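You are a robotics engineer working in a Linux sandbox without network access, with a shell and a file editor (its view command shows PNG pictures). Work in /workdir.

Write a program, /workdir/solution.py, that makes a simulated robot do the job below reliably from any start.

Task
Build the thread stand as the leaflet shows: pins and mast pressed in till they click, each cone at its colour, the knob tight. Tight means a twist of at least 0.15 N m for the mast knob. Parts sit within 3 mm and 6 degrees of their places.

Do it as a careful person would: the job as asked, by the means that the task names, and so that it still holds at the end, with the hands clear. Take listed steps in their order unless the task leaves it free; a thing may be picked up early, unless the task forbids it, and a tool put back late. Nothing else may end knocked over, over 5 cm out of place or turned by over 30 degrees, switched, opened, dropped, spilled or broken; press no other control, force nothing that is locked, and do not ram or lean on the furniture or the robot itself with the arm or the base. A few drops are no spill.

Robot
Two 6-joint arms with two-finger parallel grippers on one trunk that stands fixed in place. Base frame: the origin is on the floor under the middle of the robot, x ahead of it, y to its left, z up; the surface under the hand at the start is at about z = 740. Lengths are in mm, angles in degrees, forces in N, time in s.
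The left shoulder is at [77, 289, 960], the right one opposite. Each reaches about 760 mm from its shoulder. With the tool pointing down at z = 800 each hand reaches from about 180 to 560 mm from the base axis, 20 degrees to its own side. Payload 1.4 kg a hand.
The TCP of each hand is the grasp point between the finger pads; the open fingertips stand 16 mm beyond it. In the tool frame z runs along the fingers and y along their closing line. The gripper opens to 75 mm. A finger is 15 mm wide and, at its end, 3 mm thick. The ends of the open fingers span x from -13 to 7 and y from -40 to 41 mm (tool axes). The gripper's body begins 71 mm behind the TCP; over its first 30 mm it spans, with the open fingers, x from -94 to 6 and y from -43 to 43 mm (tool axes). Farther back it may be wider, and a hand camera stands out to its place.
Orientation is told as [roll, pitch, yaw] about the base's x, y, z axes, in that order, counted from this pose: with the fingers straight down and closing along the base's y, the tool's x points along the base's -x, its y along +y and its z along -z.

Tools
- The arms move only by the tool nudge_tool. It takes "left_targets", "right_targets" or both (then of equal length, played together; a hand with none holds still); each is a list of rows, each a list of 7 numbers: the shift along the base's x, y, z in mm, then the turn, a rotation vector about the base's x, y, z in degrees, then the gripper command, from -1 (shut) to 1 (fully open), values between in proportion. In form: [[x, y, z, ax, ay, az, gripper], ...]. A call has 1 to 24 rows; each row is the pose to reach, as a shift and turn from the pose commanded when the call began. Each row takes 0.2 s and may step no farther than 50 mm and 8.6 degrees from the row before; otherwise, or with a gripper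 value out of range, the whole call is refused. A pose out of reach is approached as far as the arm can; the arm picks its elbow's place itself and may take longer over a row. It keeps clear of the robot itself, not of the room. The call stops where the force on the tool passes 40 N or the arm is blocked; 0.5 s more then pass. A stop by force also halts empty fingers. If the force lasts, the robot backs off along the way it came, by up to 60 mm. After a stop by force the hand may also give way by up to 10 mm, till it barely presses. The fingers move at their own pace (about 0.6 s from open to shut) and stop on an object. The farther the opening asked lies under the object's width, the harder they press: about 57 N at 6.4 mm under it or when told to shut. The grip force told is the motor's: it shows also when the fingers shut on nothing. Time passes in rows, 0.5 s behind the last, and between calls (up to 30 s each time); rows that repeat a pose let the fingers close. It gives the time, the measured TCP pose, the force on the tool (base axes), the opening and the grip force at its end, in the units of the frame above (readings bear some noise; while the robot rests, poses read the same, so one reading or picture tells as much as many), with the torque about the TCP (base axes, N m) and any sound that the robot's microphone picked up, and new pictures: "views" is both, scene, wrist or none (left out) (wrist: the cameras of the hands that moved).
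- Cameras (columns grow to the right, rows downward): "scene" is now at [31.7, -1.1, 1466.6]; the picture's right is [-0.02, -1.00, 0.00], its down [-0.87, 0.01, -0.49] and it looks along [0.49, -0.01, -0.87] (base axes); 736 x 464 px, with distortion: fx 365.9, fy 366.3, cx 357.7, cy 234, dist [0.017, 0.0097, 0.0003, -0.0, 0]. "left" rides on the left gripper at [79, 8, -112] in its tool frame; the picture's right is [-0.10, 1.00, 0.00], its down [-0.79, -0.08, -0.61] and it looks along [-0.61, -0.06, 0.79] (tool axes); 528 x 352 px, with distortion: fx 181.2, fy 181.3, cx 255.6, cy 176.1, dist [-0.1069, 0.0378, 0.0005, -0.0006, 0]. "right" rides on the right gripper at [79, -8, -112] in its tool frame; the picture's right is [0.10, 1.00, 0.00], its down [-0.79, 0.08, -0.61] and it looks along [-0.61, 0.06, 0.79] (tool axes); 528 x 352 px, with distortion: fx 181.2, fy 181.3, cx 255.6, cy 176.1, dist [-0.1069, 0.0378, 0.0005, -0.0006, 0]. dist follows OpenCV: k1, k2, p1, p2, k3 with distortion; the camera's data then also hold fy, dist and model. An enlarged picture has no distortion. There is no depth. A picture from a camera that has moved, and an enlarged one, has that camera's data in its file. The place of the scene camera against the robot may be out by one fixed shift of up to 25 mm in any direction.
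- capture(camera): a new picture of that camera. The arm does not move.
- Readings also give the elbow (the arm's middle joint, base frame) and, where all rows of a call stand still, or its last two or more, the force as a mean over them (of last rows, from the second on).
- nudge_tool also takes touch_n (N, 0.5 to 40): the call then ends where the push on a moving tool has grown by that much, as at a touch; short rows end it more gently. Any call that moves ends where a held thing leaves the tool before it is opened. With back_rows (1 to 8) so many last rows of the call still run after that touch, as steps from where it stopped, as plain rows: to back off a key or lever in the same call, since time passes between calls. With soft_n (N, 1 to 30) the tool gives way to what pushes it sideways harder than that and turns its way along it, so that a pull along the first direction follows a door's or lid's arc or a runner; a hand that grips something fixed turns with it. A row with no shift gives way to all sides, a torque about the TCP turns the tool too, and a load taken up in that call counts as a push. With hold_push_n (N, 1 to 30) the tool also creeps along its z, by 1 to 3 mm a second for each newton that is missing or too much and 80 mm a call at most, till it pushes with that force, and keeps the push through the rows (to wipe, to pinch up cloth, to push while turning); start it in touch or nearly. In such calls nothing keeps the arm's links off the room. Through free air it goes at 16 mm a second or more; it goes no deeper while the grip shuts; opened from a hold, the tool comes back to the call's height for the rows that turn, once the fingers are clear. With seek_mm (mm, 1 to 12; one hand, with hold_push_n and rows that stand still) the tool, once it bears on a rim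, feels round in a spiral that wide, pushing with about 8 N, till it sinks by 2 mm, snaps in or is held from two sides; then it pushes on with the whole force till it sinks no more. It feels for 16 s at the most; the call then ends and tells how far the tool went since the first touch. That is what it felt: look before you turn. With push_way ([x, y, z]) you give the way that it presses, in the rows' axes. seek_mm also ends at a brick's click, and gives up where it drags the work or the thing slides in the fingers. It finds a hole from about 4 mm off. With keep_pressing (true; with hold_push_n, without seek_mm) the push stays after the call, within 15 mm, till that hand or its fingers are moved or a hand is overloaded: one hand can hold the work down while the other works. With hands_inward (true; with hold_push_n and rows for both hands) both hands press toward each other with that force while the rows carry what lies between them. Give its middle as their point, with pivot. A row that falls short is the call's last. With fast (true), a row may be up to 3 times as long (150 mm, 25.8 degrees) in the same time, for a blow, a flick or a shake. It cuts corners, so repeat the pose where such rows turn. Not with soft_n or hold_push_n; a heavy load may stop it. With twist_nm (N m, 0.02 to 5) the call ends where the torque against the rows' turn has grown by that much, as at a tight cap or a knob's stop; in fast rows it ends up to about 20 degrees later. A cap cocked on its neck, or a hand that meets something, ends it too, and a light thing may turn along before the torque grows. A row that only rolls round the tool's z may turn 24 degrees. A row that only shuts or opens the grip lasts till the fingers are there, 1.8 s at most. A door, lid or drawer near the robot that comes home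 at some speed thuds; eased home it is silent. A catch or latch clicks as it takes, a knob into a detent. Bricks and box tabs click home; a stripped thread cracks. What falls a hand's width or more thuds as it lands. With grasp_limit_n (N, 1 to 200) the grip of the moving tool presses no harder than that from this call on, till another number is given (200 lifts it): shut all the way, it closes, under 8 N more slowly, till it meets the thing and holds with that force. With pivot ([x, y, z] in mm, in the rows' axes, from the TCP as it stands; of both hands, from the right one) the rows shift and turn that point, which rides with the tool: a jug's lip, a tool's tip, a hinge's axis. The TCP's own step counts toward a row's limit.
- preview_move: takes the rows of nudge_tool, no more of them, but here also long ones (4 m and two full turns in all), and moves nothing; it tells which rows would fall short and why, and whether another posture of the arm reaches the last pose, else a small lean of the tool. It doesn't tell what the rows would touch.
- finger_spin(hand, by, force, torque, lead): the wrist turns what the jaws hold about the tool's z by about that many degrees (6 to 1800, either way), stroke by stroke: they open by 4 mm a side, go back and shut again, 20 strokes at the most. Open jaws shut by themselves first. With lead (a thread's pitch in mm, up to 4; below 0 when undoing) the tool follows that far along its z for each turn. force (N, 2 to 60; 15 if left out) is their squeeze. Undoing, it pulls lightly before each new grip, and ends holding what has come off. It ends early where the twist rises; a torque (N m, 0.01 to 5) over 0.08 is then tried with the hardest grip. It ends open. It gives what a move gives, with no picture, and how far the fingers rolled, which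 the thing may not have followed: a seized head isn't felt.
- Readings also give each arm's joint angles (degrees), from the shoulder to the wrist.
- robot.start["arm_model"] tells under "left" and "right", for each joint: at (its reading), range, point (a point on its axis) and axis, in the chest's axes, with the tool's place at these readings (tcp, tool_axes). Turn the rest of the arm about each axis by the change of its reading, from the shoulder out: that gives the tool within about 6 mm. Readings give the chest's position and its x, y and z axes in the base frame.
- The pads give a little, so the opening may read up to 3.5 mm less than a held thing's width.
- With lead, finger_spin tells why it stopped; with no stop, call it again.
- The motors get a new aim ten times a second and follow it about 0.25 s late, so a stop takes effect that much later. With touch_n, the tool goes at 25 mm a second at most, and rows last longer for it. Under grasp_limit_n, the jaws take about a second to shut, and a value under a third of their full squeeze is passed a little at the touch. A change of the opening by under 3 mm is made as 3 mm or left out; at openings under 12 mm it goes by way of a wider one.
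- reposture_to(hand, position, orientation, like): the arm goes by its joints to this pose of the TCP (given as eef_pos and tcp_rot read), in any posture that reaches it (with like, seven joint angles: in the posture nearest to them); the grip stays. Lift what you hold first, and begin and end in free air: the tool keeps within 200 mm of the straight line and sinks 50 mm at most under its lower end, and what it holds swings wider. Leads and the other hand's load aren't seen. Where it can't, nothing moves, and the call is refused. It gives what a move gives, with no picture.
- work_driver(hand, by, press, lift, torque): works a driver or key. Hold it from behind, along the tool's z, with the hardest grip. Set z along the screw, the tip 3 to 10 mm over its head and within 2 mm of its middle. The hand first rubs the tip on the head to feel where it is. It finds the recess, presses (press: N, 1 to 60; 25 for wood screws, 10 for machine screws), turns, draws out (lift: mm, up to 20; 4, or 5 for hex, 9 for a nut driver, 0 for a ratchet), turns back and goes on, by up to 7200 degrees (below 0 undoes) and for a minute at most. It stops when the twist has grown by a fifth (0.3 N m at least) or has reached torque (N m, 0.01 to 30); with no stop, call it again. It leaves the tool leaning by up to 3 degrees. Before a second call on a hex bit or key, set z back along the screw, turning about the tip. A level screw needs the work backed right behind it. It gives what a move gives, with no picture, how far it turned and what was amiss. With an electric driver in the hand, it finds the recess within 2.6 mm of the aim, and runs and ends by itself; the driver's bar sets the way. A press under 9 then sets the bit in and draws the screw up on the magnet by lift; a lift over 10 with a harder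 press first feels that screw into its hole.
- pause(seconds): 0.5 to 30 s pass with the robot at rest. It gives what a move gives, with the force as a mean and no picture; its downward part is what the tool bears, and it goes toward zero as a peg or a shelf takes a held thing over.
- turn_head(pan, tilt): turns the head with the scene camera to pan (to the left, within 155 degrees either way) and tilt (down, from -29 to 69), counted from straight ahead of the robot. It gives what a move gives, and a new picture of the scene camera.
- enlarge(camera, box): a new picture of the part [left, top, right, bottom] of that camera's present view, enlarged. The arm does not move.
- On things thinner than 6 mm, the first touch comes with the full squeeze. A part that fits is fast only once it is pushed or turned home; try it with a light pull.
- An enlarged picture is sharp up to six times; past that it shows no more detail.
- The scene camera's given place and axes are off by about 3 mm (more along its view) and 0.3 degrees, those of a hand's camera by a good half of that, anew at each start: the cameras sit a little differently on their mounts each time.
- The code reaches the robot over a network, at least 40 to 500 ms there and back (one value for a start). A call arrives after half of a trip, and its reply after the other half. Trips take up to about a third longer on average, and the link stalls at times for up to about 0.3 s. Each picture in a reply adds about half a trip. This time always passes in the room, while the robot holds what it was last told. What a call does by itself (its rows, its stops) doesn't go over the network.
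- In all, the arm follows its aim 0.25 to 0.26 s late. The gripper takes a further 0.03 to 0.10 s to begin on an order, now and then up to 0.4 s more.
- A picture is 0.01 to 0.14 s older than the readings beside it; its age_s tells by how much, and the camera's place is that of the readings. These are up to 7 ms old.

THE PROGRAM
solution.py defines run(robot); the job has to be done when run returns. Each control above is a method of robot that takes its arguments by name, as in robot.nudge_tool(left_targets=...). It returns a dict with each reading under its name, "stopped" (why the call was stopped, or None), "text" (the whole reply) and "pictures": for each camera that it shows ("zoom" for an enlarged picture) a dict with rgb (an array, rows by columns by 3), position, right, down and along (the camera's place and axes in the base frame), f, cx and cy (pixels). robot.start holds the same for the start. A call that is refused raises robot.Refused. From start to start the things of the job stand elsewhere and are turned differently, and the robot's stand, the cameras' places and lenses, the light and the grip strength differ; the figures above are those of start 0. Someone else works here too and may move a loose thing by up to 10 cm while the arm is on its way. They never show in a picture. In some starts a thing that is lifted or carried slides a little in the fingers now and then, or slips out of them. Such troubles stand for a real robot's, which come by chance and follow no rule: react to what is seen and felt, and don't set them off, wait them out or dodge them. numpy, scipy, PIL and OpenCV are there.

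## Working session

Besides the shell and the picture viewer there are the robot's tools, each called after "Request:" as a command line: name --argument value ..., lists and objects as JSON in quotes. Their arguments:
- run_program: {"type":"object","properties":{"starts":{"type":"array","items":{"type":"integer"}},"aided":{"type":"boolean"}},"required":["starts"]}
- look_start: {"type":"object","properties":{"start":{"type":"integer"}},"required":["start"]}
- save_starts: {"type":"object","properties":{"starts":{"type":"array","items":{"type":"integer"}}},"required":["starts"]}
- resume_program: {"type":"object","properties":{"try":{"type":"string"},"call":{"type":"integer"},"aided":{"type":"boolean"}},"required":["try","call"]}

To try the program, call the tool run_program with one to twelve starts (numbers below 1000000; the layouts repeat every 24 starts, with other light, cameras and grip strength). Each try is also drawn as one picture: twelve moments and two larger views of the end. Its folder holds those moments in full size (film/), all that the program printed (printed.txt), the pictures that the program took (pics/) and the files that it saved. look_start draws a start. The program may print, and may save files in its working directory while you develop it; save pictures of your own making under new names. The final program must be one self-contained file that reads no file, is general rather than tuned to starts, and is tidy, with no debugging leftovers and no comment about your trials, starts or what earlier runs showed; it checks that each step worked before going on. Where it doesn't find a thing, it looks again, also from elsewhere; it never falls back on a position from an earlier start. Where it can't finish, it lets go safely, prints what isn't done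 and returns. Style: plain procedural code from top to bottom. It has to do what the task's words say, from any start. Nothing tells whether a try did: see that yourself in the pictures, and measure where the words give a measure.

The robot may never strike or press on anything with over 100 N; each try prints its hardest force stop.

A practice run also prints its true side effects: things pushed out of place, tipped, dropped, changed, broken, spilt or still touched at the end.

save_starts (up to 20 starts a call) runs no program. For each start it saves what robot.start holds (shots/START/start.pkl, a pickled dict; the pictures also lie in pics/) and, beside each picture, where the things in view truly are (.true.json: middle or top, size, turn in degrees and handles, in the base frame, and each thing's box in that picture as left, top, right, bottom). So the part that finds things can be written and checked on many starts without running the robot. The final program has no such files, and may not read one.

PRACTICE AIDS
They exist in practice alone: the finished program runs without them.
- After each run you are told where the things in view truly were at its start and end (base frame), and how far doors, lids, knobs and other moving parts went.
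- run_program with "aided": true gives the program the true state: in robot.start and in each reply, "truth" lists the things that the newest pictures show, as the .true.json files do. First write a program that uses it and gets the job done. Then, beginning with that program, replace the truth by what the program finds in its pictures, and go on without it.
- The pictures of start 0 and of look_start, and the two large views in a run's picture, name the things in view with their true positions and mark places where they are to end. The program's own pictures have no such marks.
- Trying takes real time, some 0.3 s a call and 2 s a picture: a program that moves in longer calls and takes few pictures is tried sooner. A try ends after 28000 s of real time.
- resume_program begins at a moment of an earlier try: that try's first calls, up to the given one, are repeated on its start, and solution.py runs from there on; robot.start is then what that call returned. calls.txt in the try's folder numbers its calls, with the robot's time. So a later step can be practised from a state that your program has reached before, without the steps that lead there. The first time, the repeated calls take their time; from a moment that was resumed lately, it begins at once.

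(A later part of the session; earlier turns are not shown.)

```bash
cd /workdir/dev; wc -l src/*; cat build.sh; cat src/10_head.py src/20_arms.py
```

```text
   85 src/05_dev.py
  110 src/10_head.py
  185 src/20_arms.py
  162 src/30_cameras.py
  212 src/40_shapes.py
  143 src/50_base.py
  253 src/60_parts.py
  140 src/70_plan.py
  209 src/80_handling.py
   88 src/85_survey.py
   85 src/90_job.py
 1672 total
#!/bin/bash
# build.sh main.py : dev build;  build.sh final : clean build
cd /workdir/dev
if [ "$1" = final ]; then cat src/[1-9]*.py | grep -v '#DEV' > ../solution.py
else cat src/10_head.py src/05_dev.py $(ls src/[2-9]*.py) "$@" > ../solution.py; fi
python3 -m py_compile ../solution.py; rm -rf ../__pycache__
"""Builds the thread stand of the leaflet with two soft arms.

Everything is measured in pictures.  The head camera finds the base and the parts; the hand cameras
find the base again and so tell where the hands truly are, which the motors' readings do not.
Lengths are in mm, angles in degrees.
"""
import functools
import itertools

import cv2
import numpy as np
from scipy.ndimage import gaussian_filter1d

UP = np.array([0., 0., 1.])
EYE3 = np.eye(3)
DOWN = np.diag([-1., 1., -1.])
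HANDS = ('left', 'right')

# Heights of the table, the mat on it and the top of the stand's base.
TABLE, MAT, DECK = 740., 751., 769.
PIN_HOLES = (122., 52., -52., -122.)

# The state of a run: the robot, its last reading, both arms and all that has been found.
S = {}


class Trouble(Exception):
    """A step did not work out."""


# ---------------------------------------------------------------- geometry

def turn(vector):
    return cv2.Rodrigues(np.radians(np.asarray(vector, float)))[0]


def turn_of(matrix):
    return np.degrees(cv2.Rodrigues(np.asarray(matrix, float))[0].ravel())


def length(vector):
    return float(np.linalg.norm(vector))


def unit(vector):
    return vector / max(length(vector), 1e-9)


def heading(vector):
    return float(np.degrees(np.arctan2(vector[1], vector[0])))


def wrapped(angle, period=360.):
    return (angle + period / 2) % period - period / 2


def about_z(angle):
    return turn([0, 0, angle])


def leaning(yaw, tilt):
    """The tool pointing down, its tip swung outward by tilt toward the direction yaw."""
    return about_z(yaw) @ turn([0, -tilt, 0]) @ DOWN


def swing(start, end):
    """The shortest turn that brings one direction onto another."""
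    axis = np.cross(start, end)
    return turn(unit(axis) * np.degrees(np.arctan2(length(axis), start @ end)))


def compose(a, b):
    """A pose is a place and three axes; both may be stacks of many."""
    return a[0] + (a[1] @ np.asarray(b[0], float)[..., None])[..., 0], a[1] @ b[1]


def inverse(a):
    back = np.swapaxes(a[1], -1, -2)
    return -(back @ a[0][..., None])[..., 0], back


def stacked(poses):
    return np.array([pose[0] for pose in poses]), np.array([pose[1] for pose in poses])


def raised(pose, height):
    return pose[0] + height * UP, pose[1]


def shifted(pose, shift):
    return pose[0] + shift, pose[1]


def between(a, b, share):
    return a[0] + share * (b[0] - a[0]), turn(share * turn_of(b[1] @ a[1].T)) @ a[1]


def difference(a, b):
    """The shift and the turn that lead from pose b to pose a."""
    return np.r_[a[0] - b[0], turn_of(a[1] @ b[1].T)]


def displaced(pose, step):
    return pose[0] + step[:3], turn(step[3:]) @ pose[1]


def jacobian(function, x, step=1e-3):
    value = function(x)
    return value, np.stack([(function(x + step * e) - value) / step for e in np.eye(len(x))], -1)


# ---------------------------------------------------------------- the arms

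UPPER_ARM, FOREARM, FOREARM_BEND, WRIST = 264., 252.24, 13.76, 74.
TCP_FROM_WRIST = np.array([44., 0., 166.3])
JOINT_LOW = np.array([-140., -80., 2., -88., 2., -118.])
JOINT_HIGH = np.array([140., 115., 175., 88., 178., 118.])
JOINT_PLAY = np.array([.05, .27, .12, .52, .52, .55])

# Spread of the errors of a reading: six joint offsets, a shift, the camera's mount (shift and turn)
# and a remainder (shift and turn) that holds only near the present posture.
ERROR_SPREAD = np.array([.6, .6, .6, 3, 3, 3, 15, 15, 15, 1.5, 1.5, 1.5, .3, .3, .3, .7, .7, .7, .17, .17, .17])


def side_of(hand):
    return 1. if hand == 'right' else -1.


def other(hand):
    return 'left' if hand == 'right' else 'right'


def shoulder(hand):
    return S[hand]['shoulder']


def joints(hand, pose):
    """The joint angles for a read pose, and how far the arm is stretched between shoulder and wrist."""
    side = side_of(hand)
    x, y, z = np.moveaxis(pose[0] - pose[1] @ TCP_FROM_WRIST - shoulder(hand), -1, 0)
    azimuth = np.arctan2(y, x)
    ahead, left, up = np.moveaxis(pose[1], (-2, -1), (0, 1))
    outward = np.cos(azimuth) * ahead + np.sin(azimuth) * left
    across = np.cos(azimuth) * left - np.sin(azimuth) * ahead
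    sway = -np.arcsin(np.clip(across[2], -1, 1))
    pitch = np.arctan2(outward[2], up[2]) % (2 * np.pi)
    roll = np.arctan2(across[0], across[1])
    out, high = np.hypot(x, y) - 20 - WRIST * np.sin(pitch), z - WRIST * np.cos(pitch)
    stretch = np.hypot(out, high)
    bend = np.arccos(np.clip((stretch ** 2 - UPPER_ARM ** 2 - FOREARM ** 2) / (2 * UPPER_ARM * FOREARM), -1, 1))
    lift = np.arctan2(out, high) - np.arctan2(FOREARM * np.sin(bend), UPPER_ARM + FOREARM * np.cos(bend))
    elbow = bend + np.radians(FOREARM_BEND)
    angles = [side * azimuth, lift, elbow, pitch - lift - elbow, np.pi / 2 + side * sway, side * roll]
    return np.degrees(np.stack(angles, -1)), stretch


def forward(hand, angles):
    side = side_of(hand)
    slopes = np.radians([angles[1], angles[1] + angles[2] - FOREARM_BEND, angles[1:4].sum()])
    links = np.array([UPPER_ARM, FOREARM, WRIST])
    plane = about_z(side * angles[0])
    axes = plane @ turn([0, angles[1:4].sum(), 0]) @ turn([side * (angles[4] - 90), 0, 0]) @ about_z(side * angles[5])
    wrist = shoulder(hand) + plane @ [20 + links @ np.sin(slopes), 0, links @ np.cos(slopes)]
    return wrist + axes @ TCP_FROM_WRIST, axes


def true_of(hand, read, errors=None):
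    """Where the tool truly is at a read pose."""
    e = S[hand]['errors'] if errors is None else errors
    place, axes = forward(hand, joints(hand, read)[0] + e[:6])
    return displaced((place + e[6:9] + axes @ e[9:12], axes @ turn(e[12:15])), e[15:])


def joints_for(hand, true):
    """The joint readings at which the tool truly has a pose, and the arm's stretch there."""
    e = S[hand]['errors']
    place, axes = displaced(true, -e[15:])
    axes = axes @ turn(-e[12:15])
    angles, stretch = joints(hand, (place - e[6:9] - axes @ e[9:12], axes))
    return angles - e[:6], stretch


def reach_margin(hand, true):
    """What is left to the arm's limits at a pose, in mm of stretch or thirds of a degree."""
    angles, stretch = joints_for(hand, true)
    angular = 3 * np.minimum(angles - JOINT_LOW, JOINT_HIGH - angles).min(-1)
    return np.minimum(np.minimum(512 - stretch, stretch - 170), angular)


def reading(hand):
    roll, pitch, yaw = S['reading'][hand + '_tcp_rot']
    axes = about_z(yaw) @ turn([0, pitch, 0]) @ turn([roll, 0, 0]) @ DOWN
    return np.array(S['reading'][hand + '_eef_pos'], float), axes


def tool(hand):
    return true_of(hand, reading(hand))


def opening(hand):
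    return float(S['reading'][hand + '_gripper_width'])


def start_arms():
    for hand in HANDS:
        start = S['robot'].start
        picture = start['pictures'][hand]
        read = reading(hand)
        axis = np.array(start['chest position'], float) + start['arm_model'][hand]['point'][0]
        S[hand] = dict(
            shoulder=np.array([axis[0], axis[1], start['chest position'][2]]), command=read, grip=1., holds=None,
            errors=np.zeros(21), doubt=np.diag(ERROR_SPREAD ** 2), checked_at=None, lens=picture,
            mount=compose(inverse(read), camera_pose(picture)))


def read_angles(hand):
    return joints(hand, reading(hand))[0]


def send(hand, reads, grips=None, **options):
    """Plays read poses, 24 rows to a call, till something stops the hand; returns the last reply."""
    arm = S[hand]
    grips = [arm['grip']] * len(reads) if grips is None else grips
    for first in range(0, len(reads), 24):
        last = min(first + 24, len(reads)) - 1
        rows = [[float(v) for v in (*difference(reads[k], arm['command']), grips[k])] for k in range(first, last + 1)]
        S['reading'] = reply = S['robot'].nudge_tool(**{hand + '_targets': rows}, views='none', **options)
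        S['heard'] += reply['text'].partition('heard:')[2].partition('\n')[0]
        arm['command'], arm['grip'] = reads[last], grips[last]
        if reply['stopped'] or 'hold_push_n' in options:
            arm['command'] = reading(hand)
        if reply['stopped']:
            break
    return reply


def rows_to(start, end, shift=48., angle=8.3):
    step = difference(end, start)
    count = int(np.ceil(max(length(step[:3]) / shift, length(step[3:]) / angle, 1e-6)))
    return [between(start, end, (k + 1) / count) for k in range(count)]


def drive(hand, postures, rest=1, **options):
    """Commands one set of joint angles after the other, and repeats the last."""
    reads = [S[hand]['command']]
    for angles in postures:
        reads += rows_to(reads[-1], forward(hand, angles))
    return send(hand, reads[1:] + reads[-1:] * rest, **options)


def move(hand, *poses, shift=38., **options):
    """Moves through true poses, with a little more for the joints' friction; returns why it stopped."""
    path = [tool(hand)]
    for pose in poses:
        path += rows_to(path[-1], pose, shift, 7.)
    angles = joints_for(hand, stacked(path))[0]
    return drive(hand, angles[1:] + JOINT_PLAY * np.clip(np.diff(angles, axis=0) / .1, -1, 1), **options)['stopped']


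def anchor(hand):
    """In free air the command cannot lie farther off than the joints' friction allows; the rest is sag or drift."""
    angles = read_angles(hand)
    lead = joints(hand, S[hand]['command'])[0] - angles
    S[hand]['command'] = forward(hand, angles + np.clip(lead, -JOINT_PLAY, JOINT_PLAY))


def settle(hand, goal, within=.7, point=(0, 0, 0), tries=8):
    """Creeps up to a true pose till the given point of the tool is near its place; returns how near.

    The wrist's joints stick too much for small steps, so these are left to the first three.
    """
    for attempt in range(tries + 1):
        anchor(hand)
        now, angles = tool(hand), read_angles(hand)
        miss = goal[0] + goal[1] @ point - now[0] - now[1] @ point
        askew = length(difference(goal, now)[3:]) > 1.1
        if attempt == tries or (np.hypot(length(miss[:2]), .5 * miss[2]) < within and not askew):
            note('settle', hand, attempt, miss, difference(goal, now)[3:])  #DEV
            return length(miss[:2])
        way = joints_for(hand, goal)[0] - angles
        if not askew:
            _, slope = jacobian(lambda a: compose(forward(hand, np.r_[a, angles[3:]]), (point, EYE3))[0], angles[:3])
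            way = np.r_[np.linalg.solve(slope, miss), 0, 0, 0]
        command = angles + way + JOINT_PLAY * np.clip(way / .08, -1, 1)
        if drive(hand, [command], rest=2)['stopped']:
            raise Trouble('the hand met something')
        S[hand]['command'] = forward(hand, command - np.clip(.35 * (angles + way - read_angles(hand)), -.2, .2))


def grip_for(width):
    return float(np.clip(width / 37.5 - 1, -1, 1))


def set_opening(hand, width, **options):
    return send(hand, [S[hand]['command']] * 2, [grip_for(width)] * 2, **options)
```

```bash
cd /workdir/dev; cat src/30_cameras.py src/40_shapes.py
```

```text
# ---------------------------------------------------------------- cameras and edges

GREY = np.array([.33, .34, .33])


def camera_pose(picture):
    axes = np.stack([picture['right'], picture['down'], picture['along']], 1)
    u, _, v = np.linalg.svd(axes)
    return np.array(picture['position'], float), u @ v


def project(view, points, pose=None):
    place, axes = view['pose'] if pose is None else pose
    local = (np.asarray(points, float) - place) @ axes
    depth = np.maximum(local[..., 2], 1.)
    x, y = local[..., 0] / depth, local[..., 1] / depth
    if 'dist' in view:
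        r2 = np.minimum(x * x + y * y, 4.)
        k = 1 + r2 * (view['dist'][0] + r2 * view['dist'][1])
        x, y = k * x, k * y
    return np.stack([view['f'] * x + view['cx'], view.get('fy', view['f']) * y + view['cy']], -1)


def in_view(view, points, border=4):
    height, width = view['rgb'].shape[:2]
    pixels = project(view, points)
    ray = np.asarray(points, float) - view['pose'][0]
    ahead = ray @ view['pose'][1][:, 2] > .4 * np.linalg.norm(ray, axis=-1)
    return ahead & (pixels >= border).all(-1) & (pixels <= [width - 1 - border, height - 1 - border]).all(-1)


def on_level(view, pixels, height):
    """The points at a height that pixels of an undistorted view show."""
    pixels = np.asarray(pixels, float)
    local = np.concatenate([(pixels - [view['cx'], view['cy']]) / view['f'], np.ones(pixels.shape[:-1] + (1,))], -1)
    rays = local @ view['pose'][1].T
    return view['pose'][0] + rays * ((height - view['pose'][0][2]) / np.minimum(rays[..., 2], -.02))[..., None]


def view_of(picture, camera):
    """A picture with its camera's true pose, as far as that is known."""
    view = dict(picture, camera=camera, image=cv2.GaussianBlur(picture['rgb'].astype(np.float32) / 255, (0, 0), .6))
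    if camera == 'scene':
        view['pose'] = displaced(camera_pose(picture), S['head_error'])
    else:
        view['read'] = compose(camera_pose(picture), inverse(S[camera]['mount']))
        view['opening'] = opening(camera)
        view['pose'] = compose(true_of(camera, view['read']), S[camera]['mount'])
    return view


def lens_of(camera):
    return S['head'] if camera == 'scene' else S[camera]['lens']


def enlarged(camera, box=None):
    """A sharp picture of a box of a camera's view, or of all of it."""
    height, width = lens_of(camera)['rgb'].shape[:2]
    left, top, right, bottom = (0, 0, width - 1, height - 1) if box is None else box
    wide = min(max(right - left, (bottom - top) * width / height, width / 6), width - 1)
    high = wide * (height - 1) / (width - 1)
    x = np.clip((left + right - wide) / 2, 0, width - 1 - wide)
    y = np.clip((top + bottom - high) / 2, 0, height - 1 - high)
    reply = S['robot'].enlarge(camera=camera, box=[float(v) for v in (x, y, x + wide, y + high)])
    return view_of(reply['pictures']['zoom'], camera)


def close_up(camera, points, margin=10.):
    """A sharp picture that just shows the points, with a margin in mm round them."""
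    lens = lens_of(camera)
    pose = displaced(camera_pose(lens), S['head_error']) if camera == 'scene' else compose(tool(camera), S[camera]['mount'])
    points = np.atleast_2d(points)
    pixels = project(lens, points, pose)
    spare = margin * lens['f'] / np.linalg.norm(points - pose[0], axis=1).min()
    return enlarged(camera, np.r_[pixels.min(0) - spare, pixels.max(0) + spare])


# An edge sample is a row: its point, the way out of the shape, the way along the edge, and the colour
# step expected on the way out (zeros: any step).

def line_edge(start, end, outward, spacing, step=(0, 0, 0)):
    start, end = np.asarray(start, float), np.asarray(end, float)
    count = max(2, int(length(end - start) / spacing))
    points = start + ((np.arange(count) + .7) / (count + .4))[:, None] * (end - start)
    return np.c_[points, np.tile(np.r_[outward, unit(end - start), step], (count, 1))]


def box_edges(x0, x1, y0, y1, z, spacing, step=(0, 0, 0)):
    return np.vstack([line_edge((x0, y0, z), (x1, y0, z), (0, -1, 0), spacing, step),
                      line_edge((x1, y0, z), (x1, y1, z), (1, 0, 0), spacing, step),
                      line_edge((x1, y1, z), (x0, y1, z), (0, 1, 0), spacing, step),
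                      line_edge((x0, y1, z), (x0, y0, z), (-1, 0, 0), spacing, step)])


def ring_edge(centre, radius, count, step=(0, 0, 0)):
    angles = (np.arange(count) + .5) * 2 * np.pi / count
    outward = np.c_[np.cos(angles), np.sin(angles), np.zeros(count)]
    return np.c_[centre + radius * outward, outward, np.cross(UP, outward), np.tile(step, (count, 1))]


def placed(edges, pose):
    place, axes = pose
    return np.c_[edges[:, :3] @ axes.T + place, edges[:, 3:6] @ axes.T, edges[:, 6:9] @ axes.T, edges[:, 9:]]


def edge_normals(view, edges, pose=None):
    pixels = project(view, edges[:, :3], pose)
    along = project(view, edges[:, :3] + .05 * edges[:, 6:9], pose) - pixels
    outward = project(view, edges[:, :3] + .05 * edges[:, 3:6], pose) - pixels
    normals = np.c_[along[:, 1], -along[:, 0]] / np.maximum(np.linalg.norm(along, axis=1), 1e-9)[:, None]
    return pixels, normals * np.where((normals * outward).sum(1) < 0, -1, 1)[:, None]


def find_edges(view, edges, reach, pose=None):
    """Looks across each edge sample, by up to reach pixels: the pixels found, their normals, which were."""
    pixels, normals = edge_normals(view, edges, pose)
    offsets = np.arange(-np.ceil(reach) - 2, np.ceil(reach) + 2.1, .5)
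    spots = (pixels[:, None] + offsets[:, None] * normals[:, None]).astype(np.float32)
    colours = cv2.remap(view['image'], spots[..., 0], spots[..., 1], cv2.INTER_LINEAR, borderMode=cv2.BORDER_REPLICATE)
    slopes = 2 * gaussian_filter1d(colours, max(1.6, reach / 5), axis=1, order=1)
    signed = edges[:, 9:].any(1)[:, None]
    strength = np.where(signed, (slopes * edges[:, None, 9:]).sum(2), .6 * np.linalg.norm(slopes, axis=2))
    before, here, after = strength[:, 3:-5], strength[:, 4:-4], strength[:, 5:-3]
    score = np.where((here >= before) & (here > after) & (here > .008), np.sqrt(np.abs(here)), 0)
    best = (score * np.exp(-.5 * (offsets[4:-4] / reach) ** 2)).argmax(1)
    rows = np.arange(len(edges))
    a, b, c = before[rows, best], here[rows, best], after[rows, best]
    offset = offsets[4:-4][best] + np.clip(.25 * (a - c) / np.minimum(a - 2 * b + c, -1e-9), -.5, .5)
    return pixels + offset[:, None] * normals, normals, score[rows, best] > 0


def fit_edges(scenes, prior, reaches, start=None):
    """Fits numbers with a prior spread (a covariance) to edges in pictures.

    scenes(x) lists (view, edges, camera pose).  Returns the numbers, what the pictures alone tell of them
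    (an information matrix), and the share and the number of the samples that lie on an edge.
    """
    stiffness = np.linalg.inv(prior)
    x = np.zeros(len(prior)) if start is None else np.array(start, float)
    told, good = 0 * prior, np.zeros(0, bool)
    for reach in reaches:
        found = [find_edges(view, edges, reach, pose) for view, edges, pose in scenes(x) if len(edges)]
        if not found:
            break
        pixels, normals, seen = (np.concatenate(part) for part in zip(*found))

        def misses(numbers):
            drawn = np.vstack([project(view, edges[:, :3], pose) for view, edges, pose in scenes(numbers)])
            return ((drawn - pixels) * normals).sum(1)

        miss, slope = jacobian(misses, x)
        scale = max(.35, reach / 4)
        step = np.zeros(len(x))
        for _ in range(6):
            weight = seen / (1 + ((miss + slope @ step) / scale) ** 2) / (2.5 * scale) ** 2
            told = slope.T * weight @ slope
            step = -np.linalg.solve(told + stiffness, slope.T * weight @ miss + stiffness @ x)
        x = x + step
        good = seen & (np.abs(miss + slope @ step) < 1.)
    return x, told, float(good.mean()) if len(good) else 0., int(good.sum())


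# ---------------------------------------------------------------- shapes

# A thing is a dict with its kind and its pose: the middle of its foot, and its axes with z along it.
# It is made of pieces, each from one height to another: round with two radii, or square with two half sides.
SHAPES = {
    'pin': (('round', 0, 74, 4, 4), ('round', 74, 82, 4, 1.5)),
    'disc': (('round', 0, 4.8, 24.8, 24.8),),
    'holder': (('round', 0, 9.5, 12.5, 12.5), ('round', 9.5, 30.2, 12.5, 9.5)),
    'cone': (('round', 0, 75.5, 24.2, 17.2), ('round', 75.5, 86, 9, 8.5)),
    'mast': (('square', 0, 160.3, 5, 7), ('square', 160.3, 165, 4, 4), ('round', 165, 176.5, 3, 3)),
    'bar': (('square', 0, 8, 9, 138),),
    'knob': (('round', 0, 6, 7, 7), ('round', 6, 16.3, 12.7, 12.7), ('round', 16.3, 19.3, 11.5, 7.9)),
    'base': (('square', 0, 18, 45.5, 158),),
    'rack': (('square', 0, 20.4, 14, 82),),
    'block': (('square', 0, 23, 18, 20),),
    'cleats': (('square', 0, 10, 54, 166),),
    'mat': (('square', 0, 11, 174, 374),),
    'leaflet': (('square', 0, 302, 1, 212),),
    'plate': (('square', 0, 150, 150, 415),),
}

# The mouths of the holes in a thing: at which height, how far along y, and their radius.
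MOUTHS = {
    'disc': ((0, 0, 4.8), (4.8, 0, 4.8)),
    'holder': ((0, 0, 4.4), (30.2, 0, 4.4)),
    'cone': ((0, 0, 14), (86, 0, 6.8)),
    'bar': tuple((z, y, 3.6) for z in (0, 8) for y in PIN_HOLES),
    'knob': ((0, 0, 3.2),),
}


def distance_to(thing, points):
    """How far points lie outside a thing (inside: below zero)."""
    local = (points - thing['pose'][0]) @ thing['pose'][1]
    x, y, z = np.abs(local[..., 0]), np.abs(local[..., 1]), local[..., 2]
    distance = np.inf
    for form, low, high, a, b in SHAPES[thing['kind']]:
        if form == 'round':
            across = np.hypot(x, y) - np.interp(z, (low, high), (a, b))
        else:
            across = np.hypot(np.maximum(x - a, 0), np.maximum(y - b, 0)) + np.minimum(np.maximum(x - a, y - b), 0)
        along = np.maximum(low - z, z - high)
        outside = np.hypot(np.maximum(across, 0), np.maximum(along, 0))
        distance = np.minimum(distance, outside + np.minimum(np.maximum(across, along), 0))
    return distance


def height_of(kind):
    return SHAPES[kind][-1][2]


def is_round(kind):
    return SHAPES[kind][0][0] == 'round'


@functools.cache
def hull_points(kind):
    """Points all over the outside of a thing, in its own axes."""
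    points = []
    for form, low, high, a, b in SHAPES[kind]:
        for share in np.linspace(0, 1, 2 + int((high - low) / 25)):
            z = low + share * (high - low)
            if form == 'round':
                points += list(ring_edge(z * UP, a + share * (b - a), 16 if a > 5 else 8)[:, :3])
            else:
                points += [(x, y, z) for x in (-a, a) for y in np.linspace(-b, b, 2 + int(b / 10))]
    return np.array(points, float)


@functools.cache
def size_of(kind):
    """The radius of a ball that holds a thing."""
    return float(np.linalg.norm(hull_points(kind) - height_of(kind) / 2 * UP, axis=1).max())


def hull_of(thing):
    return hull_points(thing['kind']) @ thing['pose'][1].T + thing['pose'][0]


def point_of(thing, height):
    return thing['pose'][0] + thing['pose'][1][:, 2] * height


def middle_of(thing):
    return point_of(thing, height_of(thing['kind']) / 2)


def outline(thing, eye, spacing):
    """The edges of a thing that show from a place, in its own axes."""
    kind, eye = thing['kind'], (eye - thing['pose'][0]) @ thing['pose'][1]
    edges = []
    for form, low, high, a, b in SHAPES[kind]:
        if form == 'square':
            edges += [box_edges(-a, a, -b, b, z, spacing) for z in (low, high)]
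            edges += [line_edge((x, y, low), (x, y, high), (x, y, 0), spacing) for x in (-a, a) for y in (-b, b)]
            continue
        edges += [ring_edge(z * UP, radius, 4 + int(6.3 * radius / spacing)) for z, radius in ((low, a), (high, b))
                  if kind in ('cone', 'knob') or z in (0, height_of(kind))]
        facing = (a + (b - a) / (high - low) * (eye[2] - low)) / max(length(eye[:2]), 1e-6)
        for side in (-1, 1) if abs(facing) < 1 else ():
            out = about_z(heading(eye) + side * np.degrees(np.arccos(facing)))[:, 0]
            edges.append(line_edge(a * out + low * UP, b * out + high * UP, out, spacing))
    edges += [ring_edge(np.array([0, y, z]), radius, 4 + int(6.3 * radius / spacing)) for z, y, radius in MOUTHS.get(kind, ())]
    edges = np.vstack(edges)
    rays = eye - edges[:, :3]
    steps = 2 * size_of(kind) * .65 ** np.arange(12)[:, None] / np.linalg.norm(rays, axis=1)[:, None, None]
    depth = distance_to(dict(kind=kind, pose=(np.zeros(3), EYE3)), edges[:, None, :3] + steps * rays[:, None])
    return edges[depth.min(1) > -.12]


# A finger's sections from its tip back: z, the least x and the thickness (tool axes).
FINGER = np.array([(15, -9, 3), (0, -18, 7), (-20, -30, 14), (-42, -48, 24), (-60, -56, 26)], float)


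def finger_points(width):
    """Points all over the two fingers, in the tool's axes."""
    points = []
    for z in (15, 8, 0, -10, -20, -31, -42, -52, -60):
        low, thick = (np.interp(-z, -FINGER[:, 0], FINGER[:, k]) for k in (1, 2))
        points += [(x, y + width / 2, z) for x in np.linspace(low, 4.5, 2 + int(-low / 15)) for y in (0, thick)]
    return np.array(points), np.array(points) * [1, -1, 1]


def hand_balls(hand):
    """Balls (x, y, z, radius) in the tool's axes that cover the shut hand, and how each goes along as it opens."""
    lens, axes = S[hand]['mount']
    camera = lens - 11 * axes[:, 2]
    body = [(x, y, -73, 12) for x in (-84, -64, -44, -24, -4) for y in (-42, -14, 14, 42)]
    body += [(-44, 0, -112, 32), (-44, 0, -150, 34), (-44, 0, -185, 45), (-85, 0, -105, 18), (*camera, 19)]
    body += [(x, camera[1], -124, 10) for x in (5, 25, 45, 65)]
    fingers = finger_points(0)
    balls = np.vstack([np.c_[np.vstack(fingers), np.zeros(2 * len(fingers[0]))], body])
    return balls, np.r_[np.repeat([.5, -.5], len(fingers[0])), np.zeros(len(body))]


def forearm_points(hand, poses):
    """Points along the forearm and the wrist, for a stack of the tool's poses."""
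    first, second, third, fourth = np.radians(joints_for(hand, poses)[0].T[:4])
    slopes = np.stack([second, second + third - np.radians(FOREARM_BEND), second + third + fourth], 1)
    links = np.array([(UPPER_ARM, FOREARM * share, 0) for share in (.4, .6, .8, 1)] + [(UPPER_ARM, FOREARM, WRIST)]).T
    out, azimuth = 20 + np.sin(slopes) @ links, side_of(hand) * first[:, None]
    points = np.stack([out * np.cos(azimuth), out * np.sin(azimuth), np.cos(slopes) @ links], -1)
    return points + shoulder(hand) + S[hand]['errors'][6:9]


def gaps(points, radii, things, far=40.):
    """For each row of balls, the least gap to any of the things, up to far."""
    least = np.full(len(points), float(far))
    low, high = points.min(1) - radii.max() - far, points.max(1) + radii.max() + far
    for thing in things:
        hull = hull_of(thing)
        rows = np.flatnonzero((low < hull.max(0)).all(1) & (high > hull.min(0)).all(1))
        offsets = np.abs(points[rows] - (hull.max(0) + hull.min(0)) / 2) - np.ptp(hull, axis=0) / 2
        row, column = np.nonzero(np.maximum(np.maximum(offsets[..., 0], offsets[..., 1]), offsets[..., 2]) < radii + far)
        np.minimum.at(least, rows[row], distance_to(thing, points[rows[row], column]) - radii[column])
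    return least


def arm_points(hand, poses, widths):
    """The balls of a hand and its forearm in the room, for a stack of poses: their middles and their radii."""
    balls, spread = hand_balls(hand)
    points = balls[:, :3] @ np.swapaxes(poses[1], 1, 2) + poses[0][:, None]
    points += spread[:, None] * (np.reshape(widths, (-1, 1)) * poses[1][:, :, 1])[:, None]
    forearm = forearm_points(hand, poses)
    return np.concatenate([points, forearm], 1), np.r_[balls[:, 3], np.full(forearm.shape[1], 40.)]


def standing_things(without=()):
    held = [S[hand]['holds'] for hand in HANDS]
    return [thing for thing in S['fixed'] + S['parts']
            if thing['pose'] is not None and not any(thing is t for t in (*without, *held))]


def held_pose(hand, tool_pose=None):
    return compose(tool(hand) if tool_pose is None else tool_pose, S[hand]['holds']['in_hand'])


def hidden(view, points, without=()):
    """Which points other things or the camera's own hand hide in a view."""
    eye = view['pose'][0]
    rays = eye - points
    far = np.linalg.norm(rays, axis=1)
    rays = rays / far[:, None]
    things = [thing for thing in standing_things(without) if thing['kind'] not in ('plate', 'mat', 'cleats')]
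    things += [dict(kind=S[hand]['holds']['kind'], pose=held_pose(hand)) for hand in HANDS
               if S[hand]['holds'] is not None and not any(S[hand]['holds'] is t for t in without)]
    covered = np.zeros(len(points), bool)
    for thing in things:
        size = size_of(thing['kind'])
        closest = ((middle_of(thing) - points) * rays).sum(1)
        near = np.linalg.norm(points + closest[:, None] * rays - middle_of(thing), axis=1) < size + 2
        if near.any():
            steps = np.clip(closest[near, None] + np.arange(-size, size + 3, 3.), 4, far[near, None])
            gaps = distance_to(thing, points[near, None] + steps[..., None] * rays[near, None]).min(1)
            covered[near] |= gaps < (-.5 if thing['kind'] in ('base', 'disc') else 1.)
    if view['camera'] in HANDS:
        mask = np.zeros(view['rgb'].shape[:2], np.uint8)
        body = np.array([(x, y, z) for x in (-94, 6) for y in (-55, 55) for z in (-60, -115)], float)
        for piece in (*finger_points(view['opening']), body):
            corners = np.clip(project(view, piece, S[view['camera']]['mount']), -9000, 9000)
            cv2.fillConvexPoly(mask, cv2.convexHull(corners.astype(np.int32)), 1)
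        mask = cv2.dilate(mask, np.ones((int(view['f'] / 35) | 1,) * 2, np.uint8))
        u, v = np.clip(project(view, points), 0, np.array(mask.shape[::-1]) - 1).astype(int).T
        covered |= mask[v, u] > 0
    return covered


def visible(view, edges, without=()):
    keep = in_view(view, edges[:, :3])
    keep[keep] = ~hidden(view, edges[keep, :3], without)
    return keep
```

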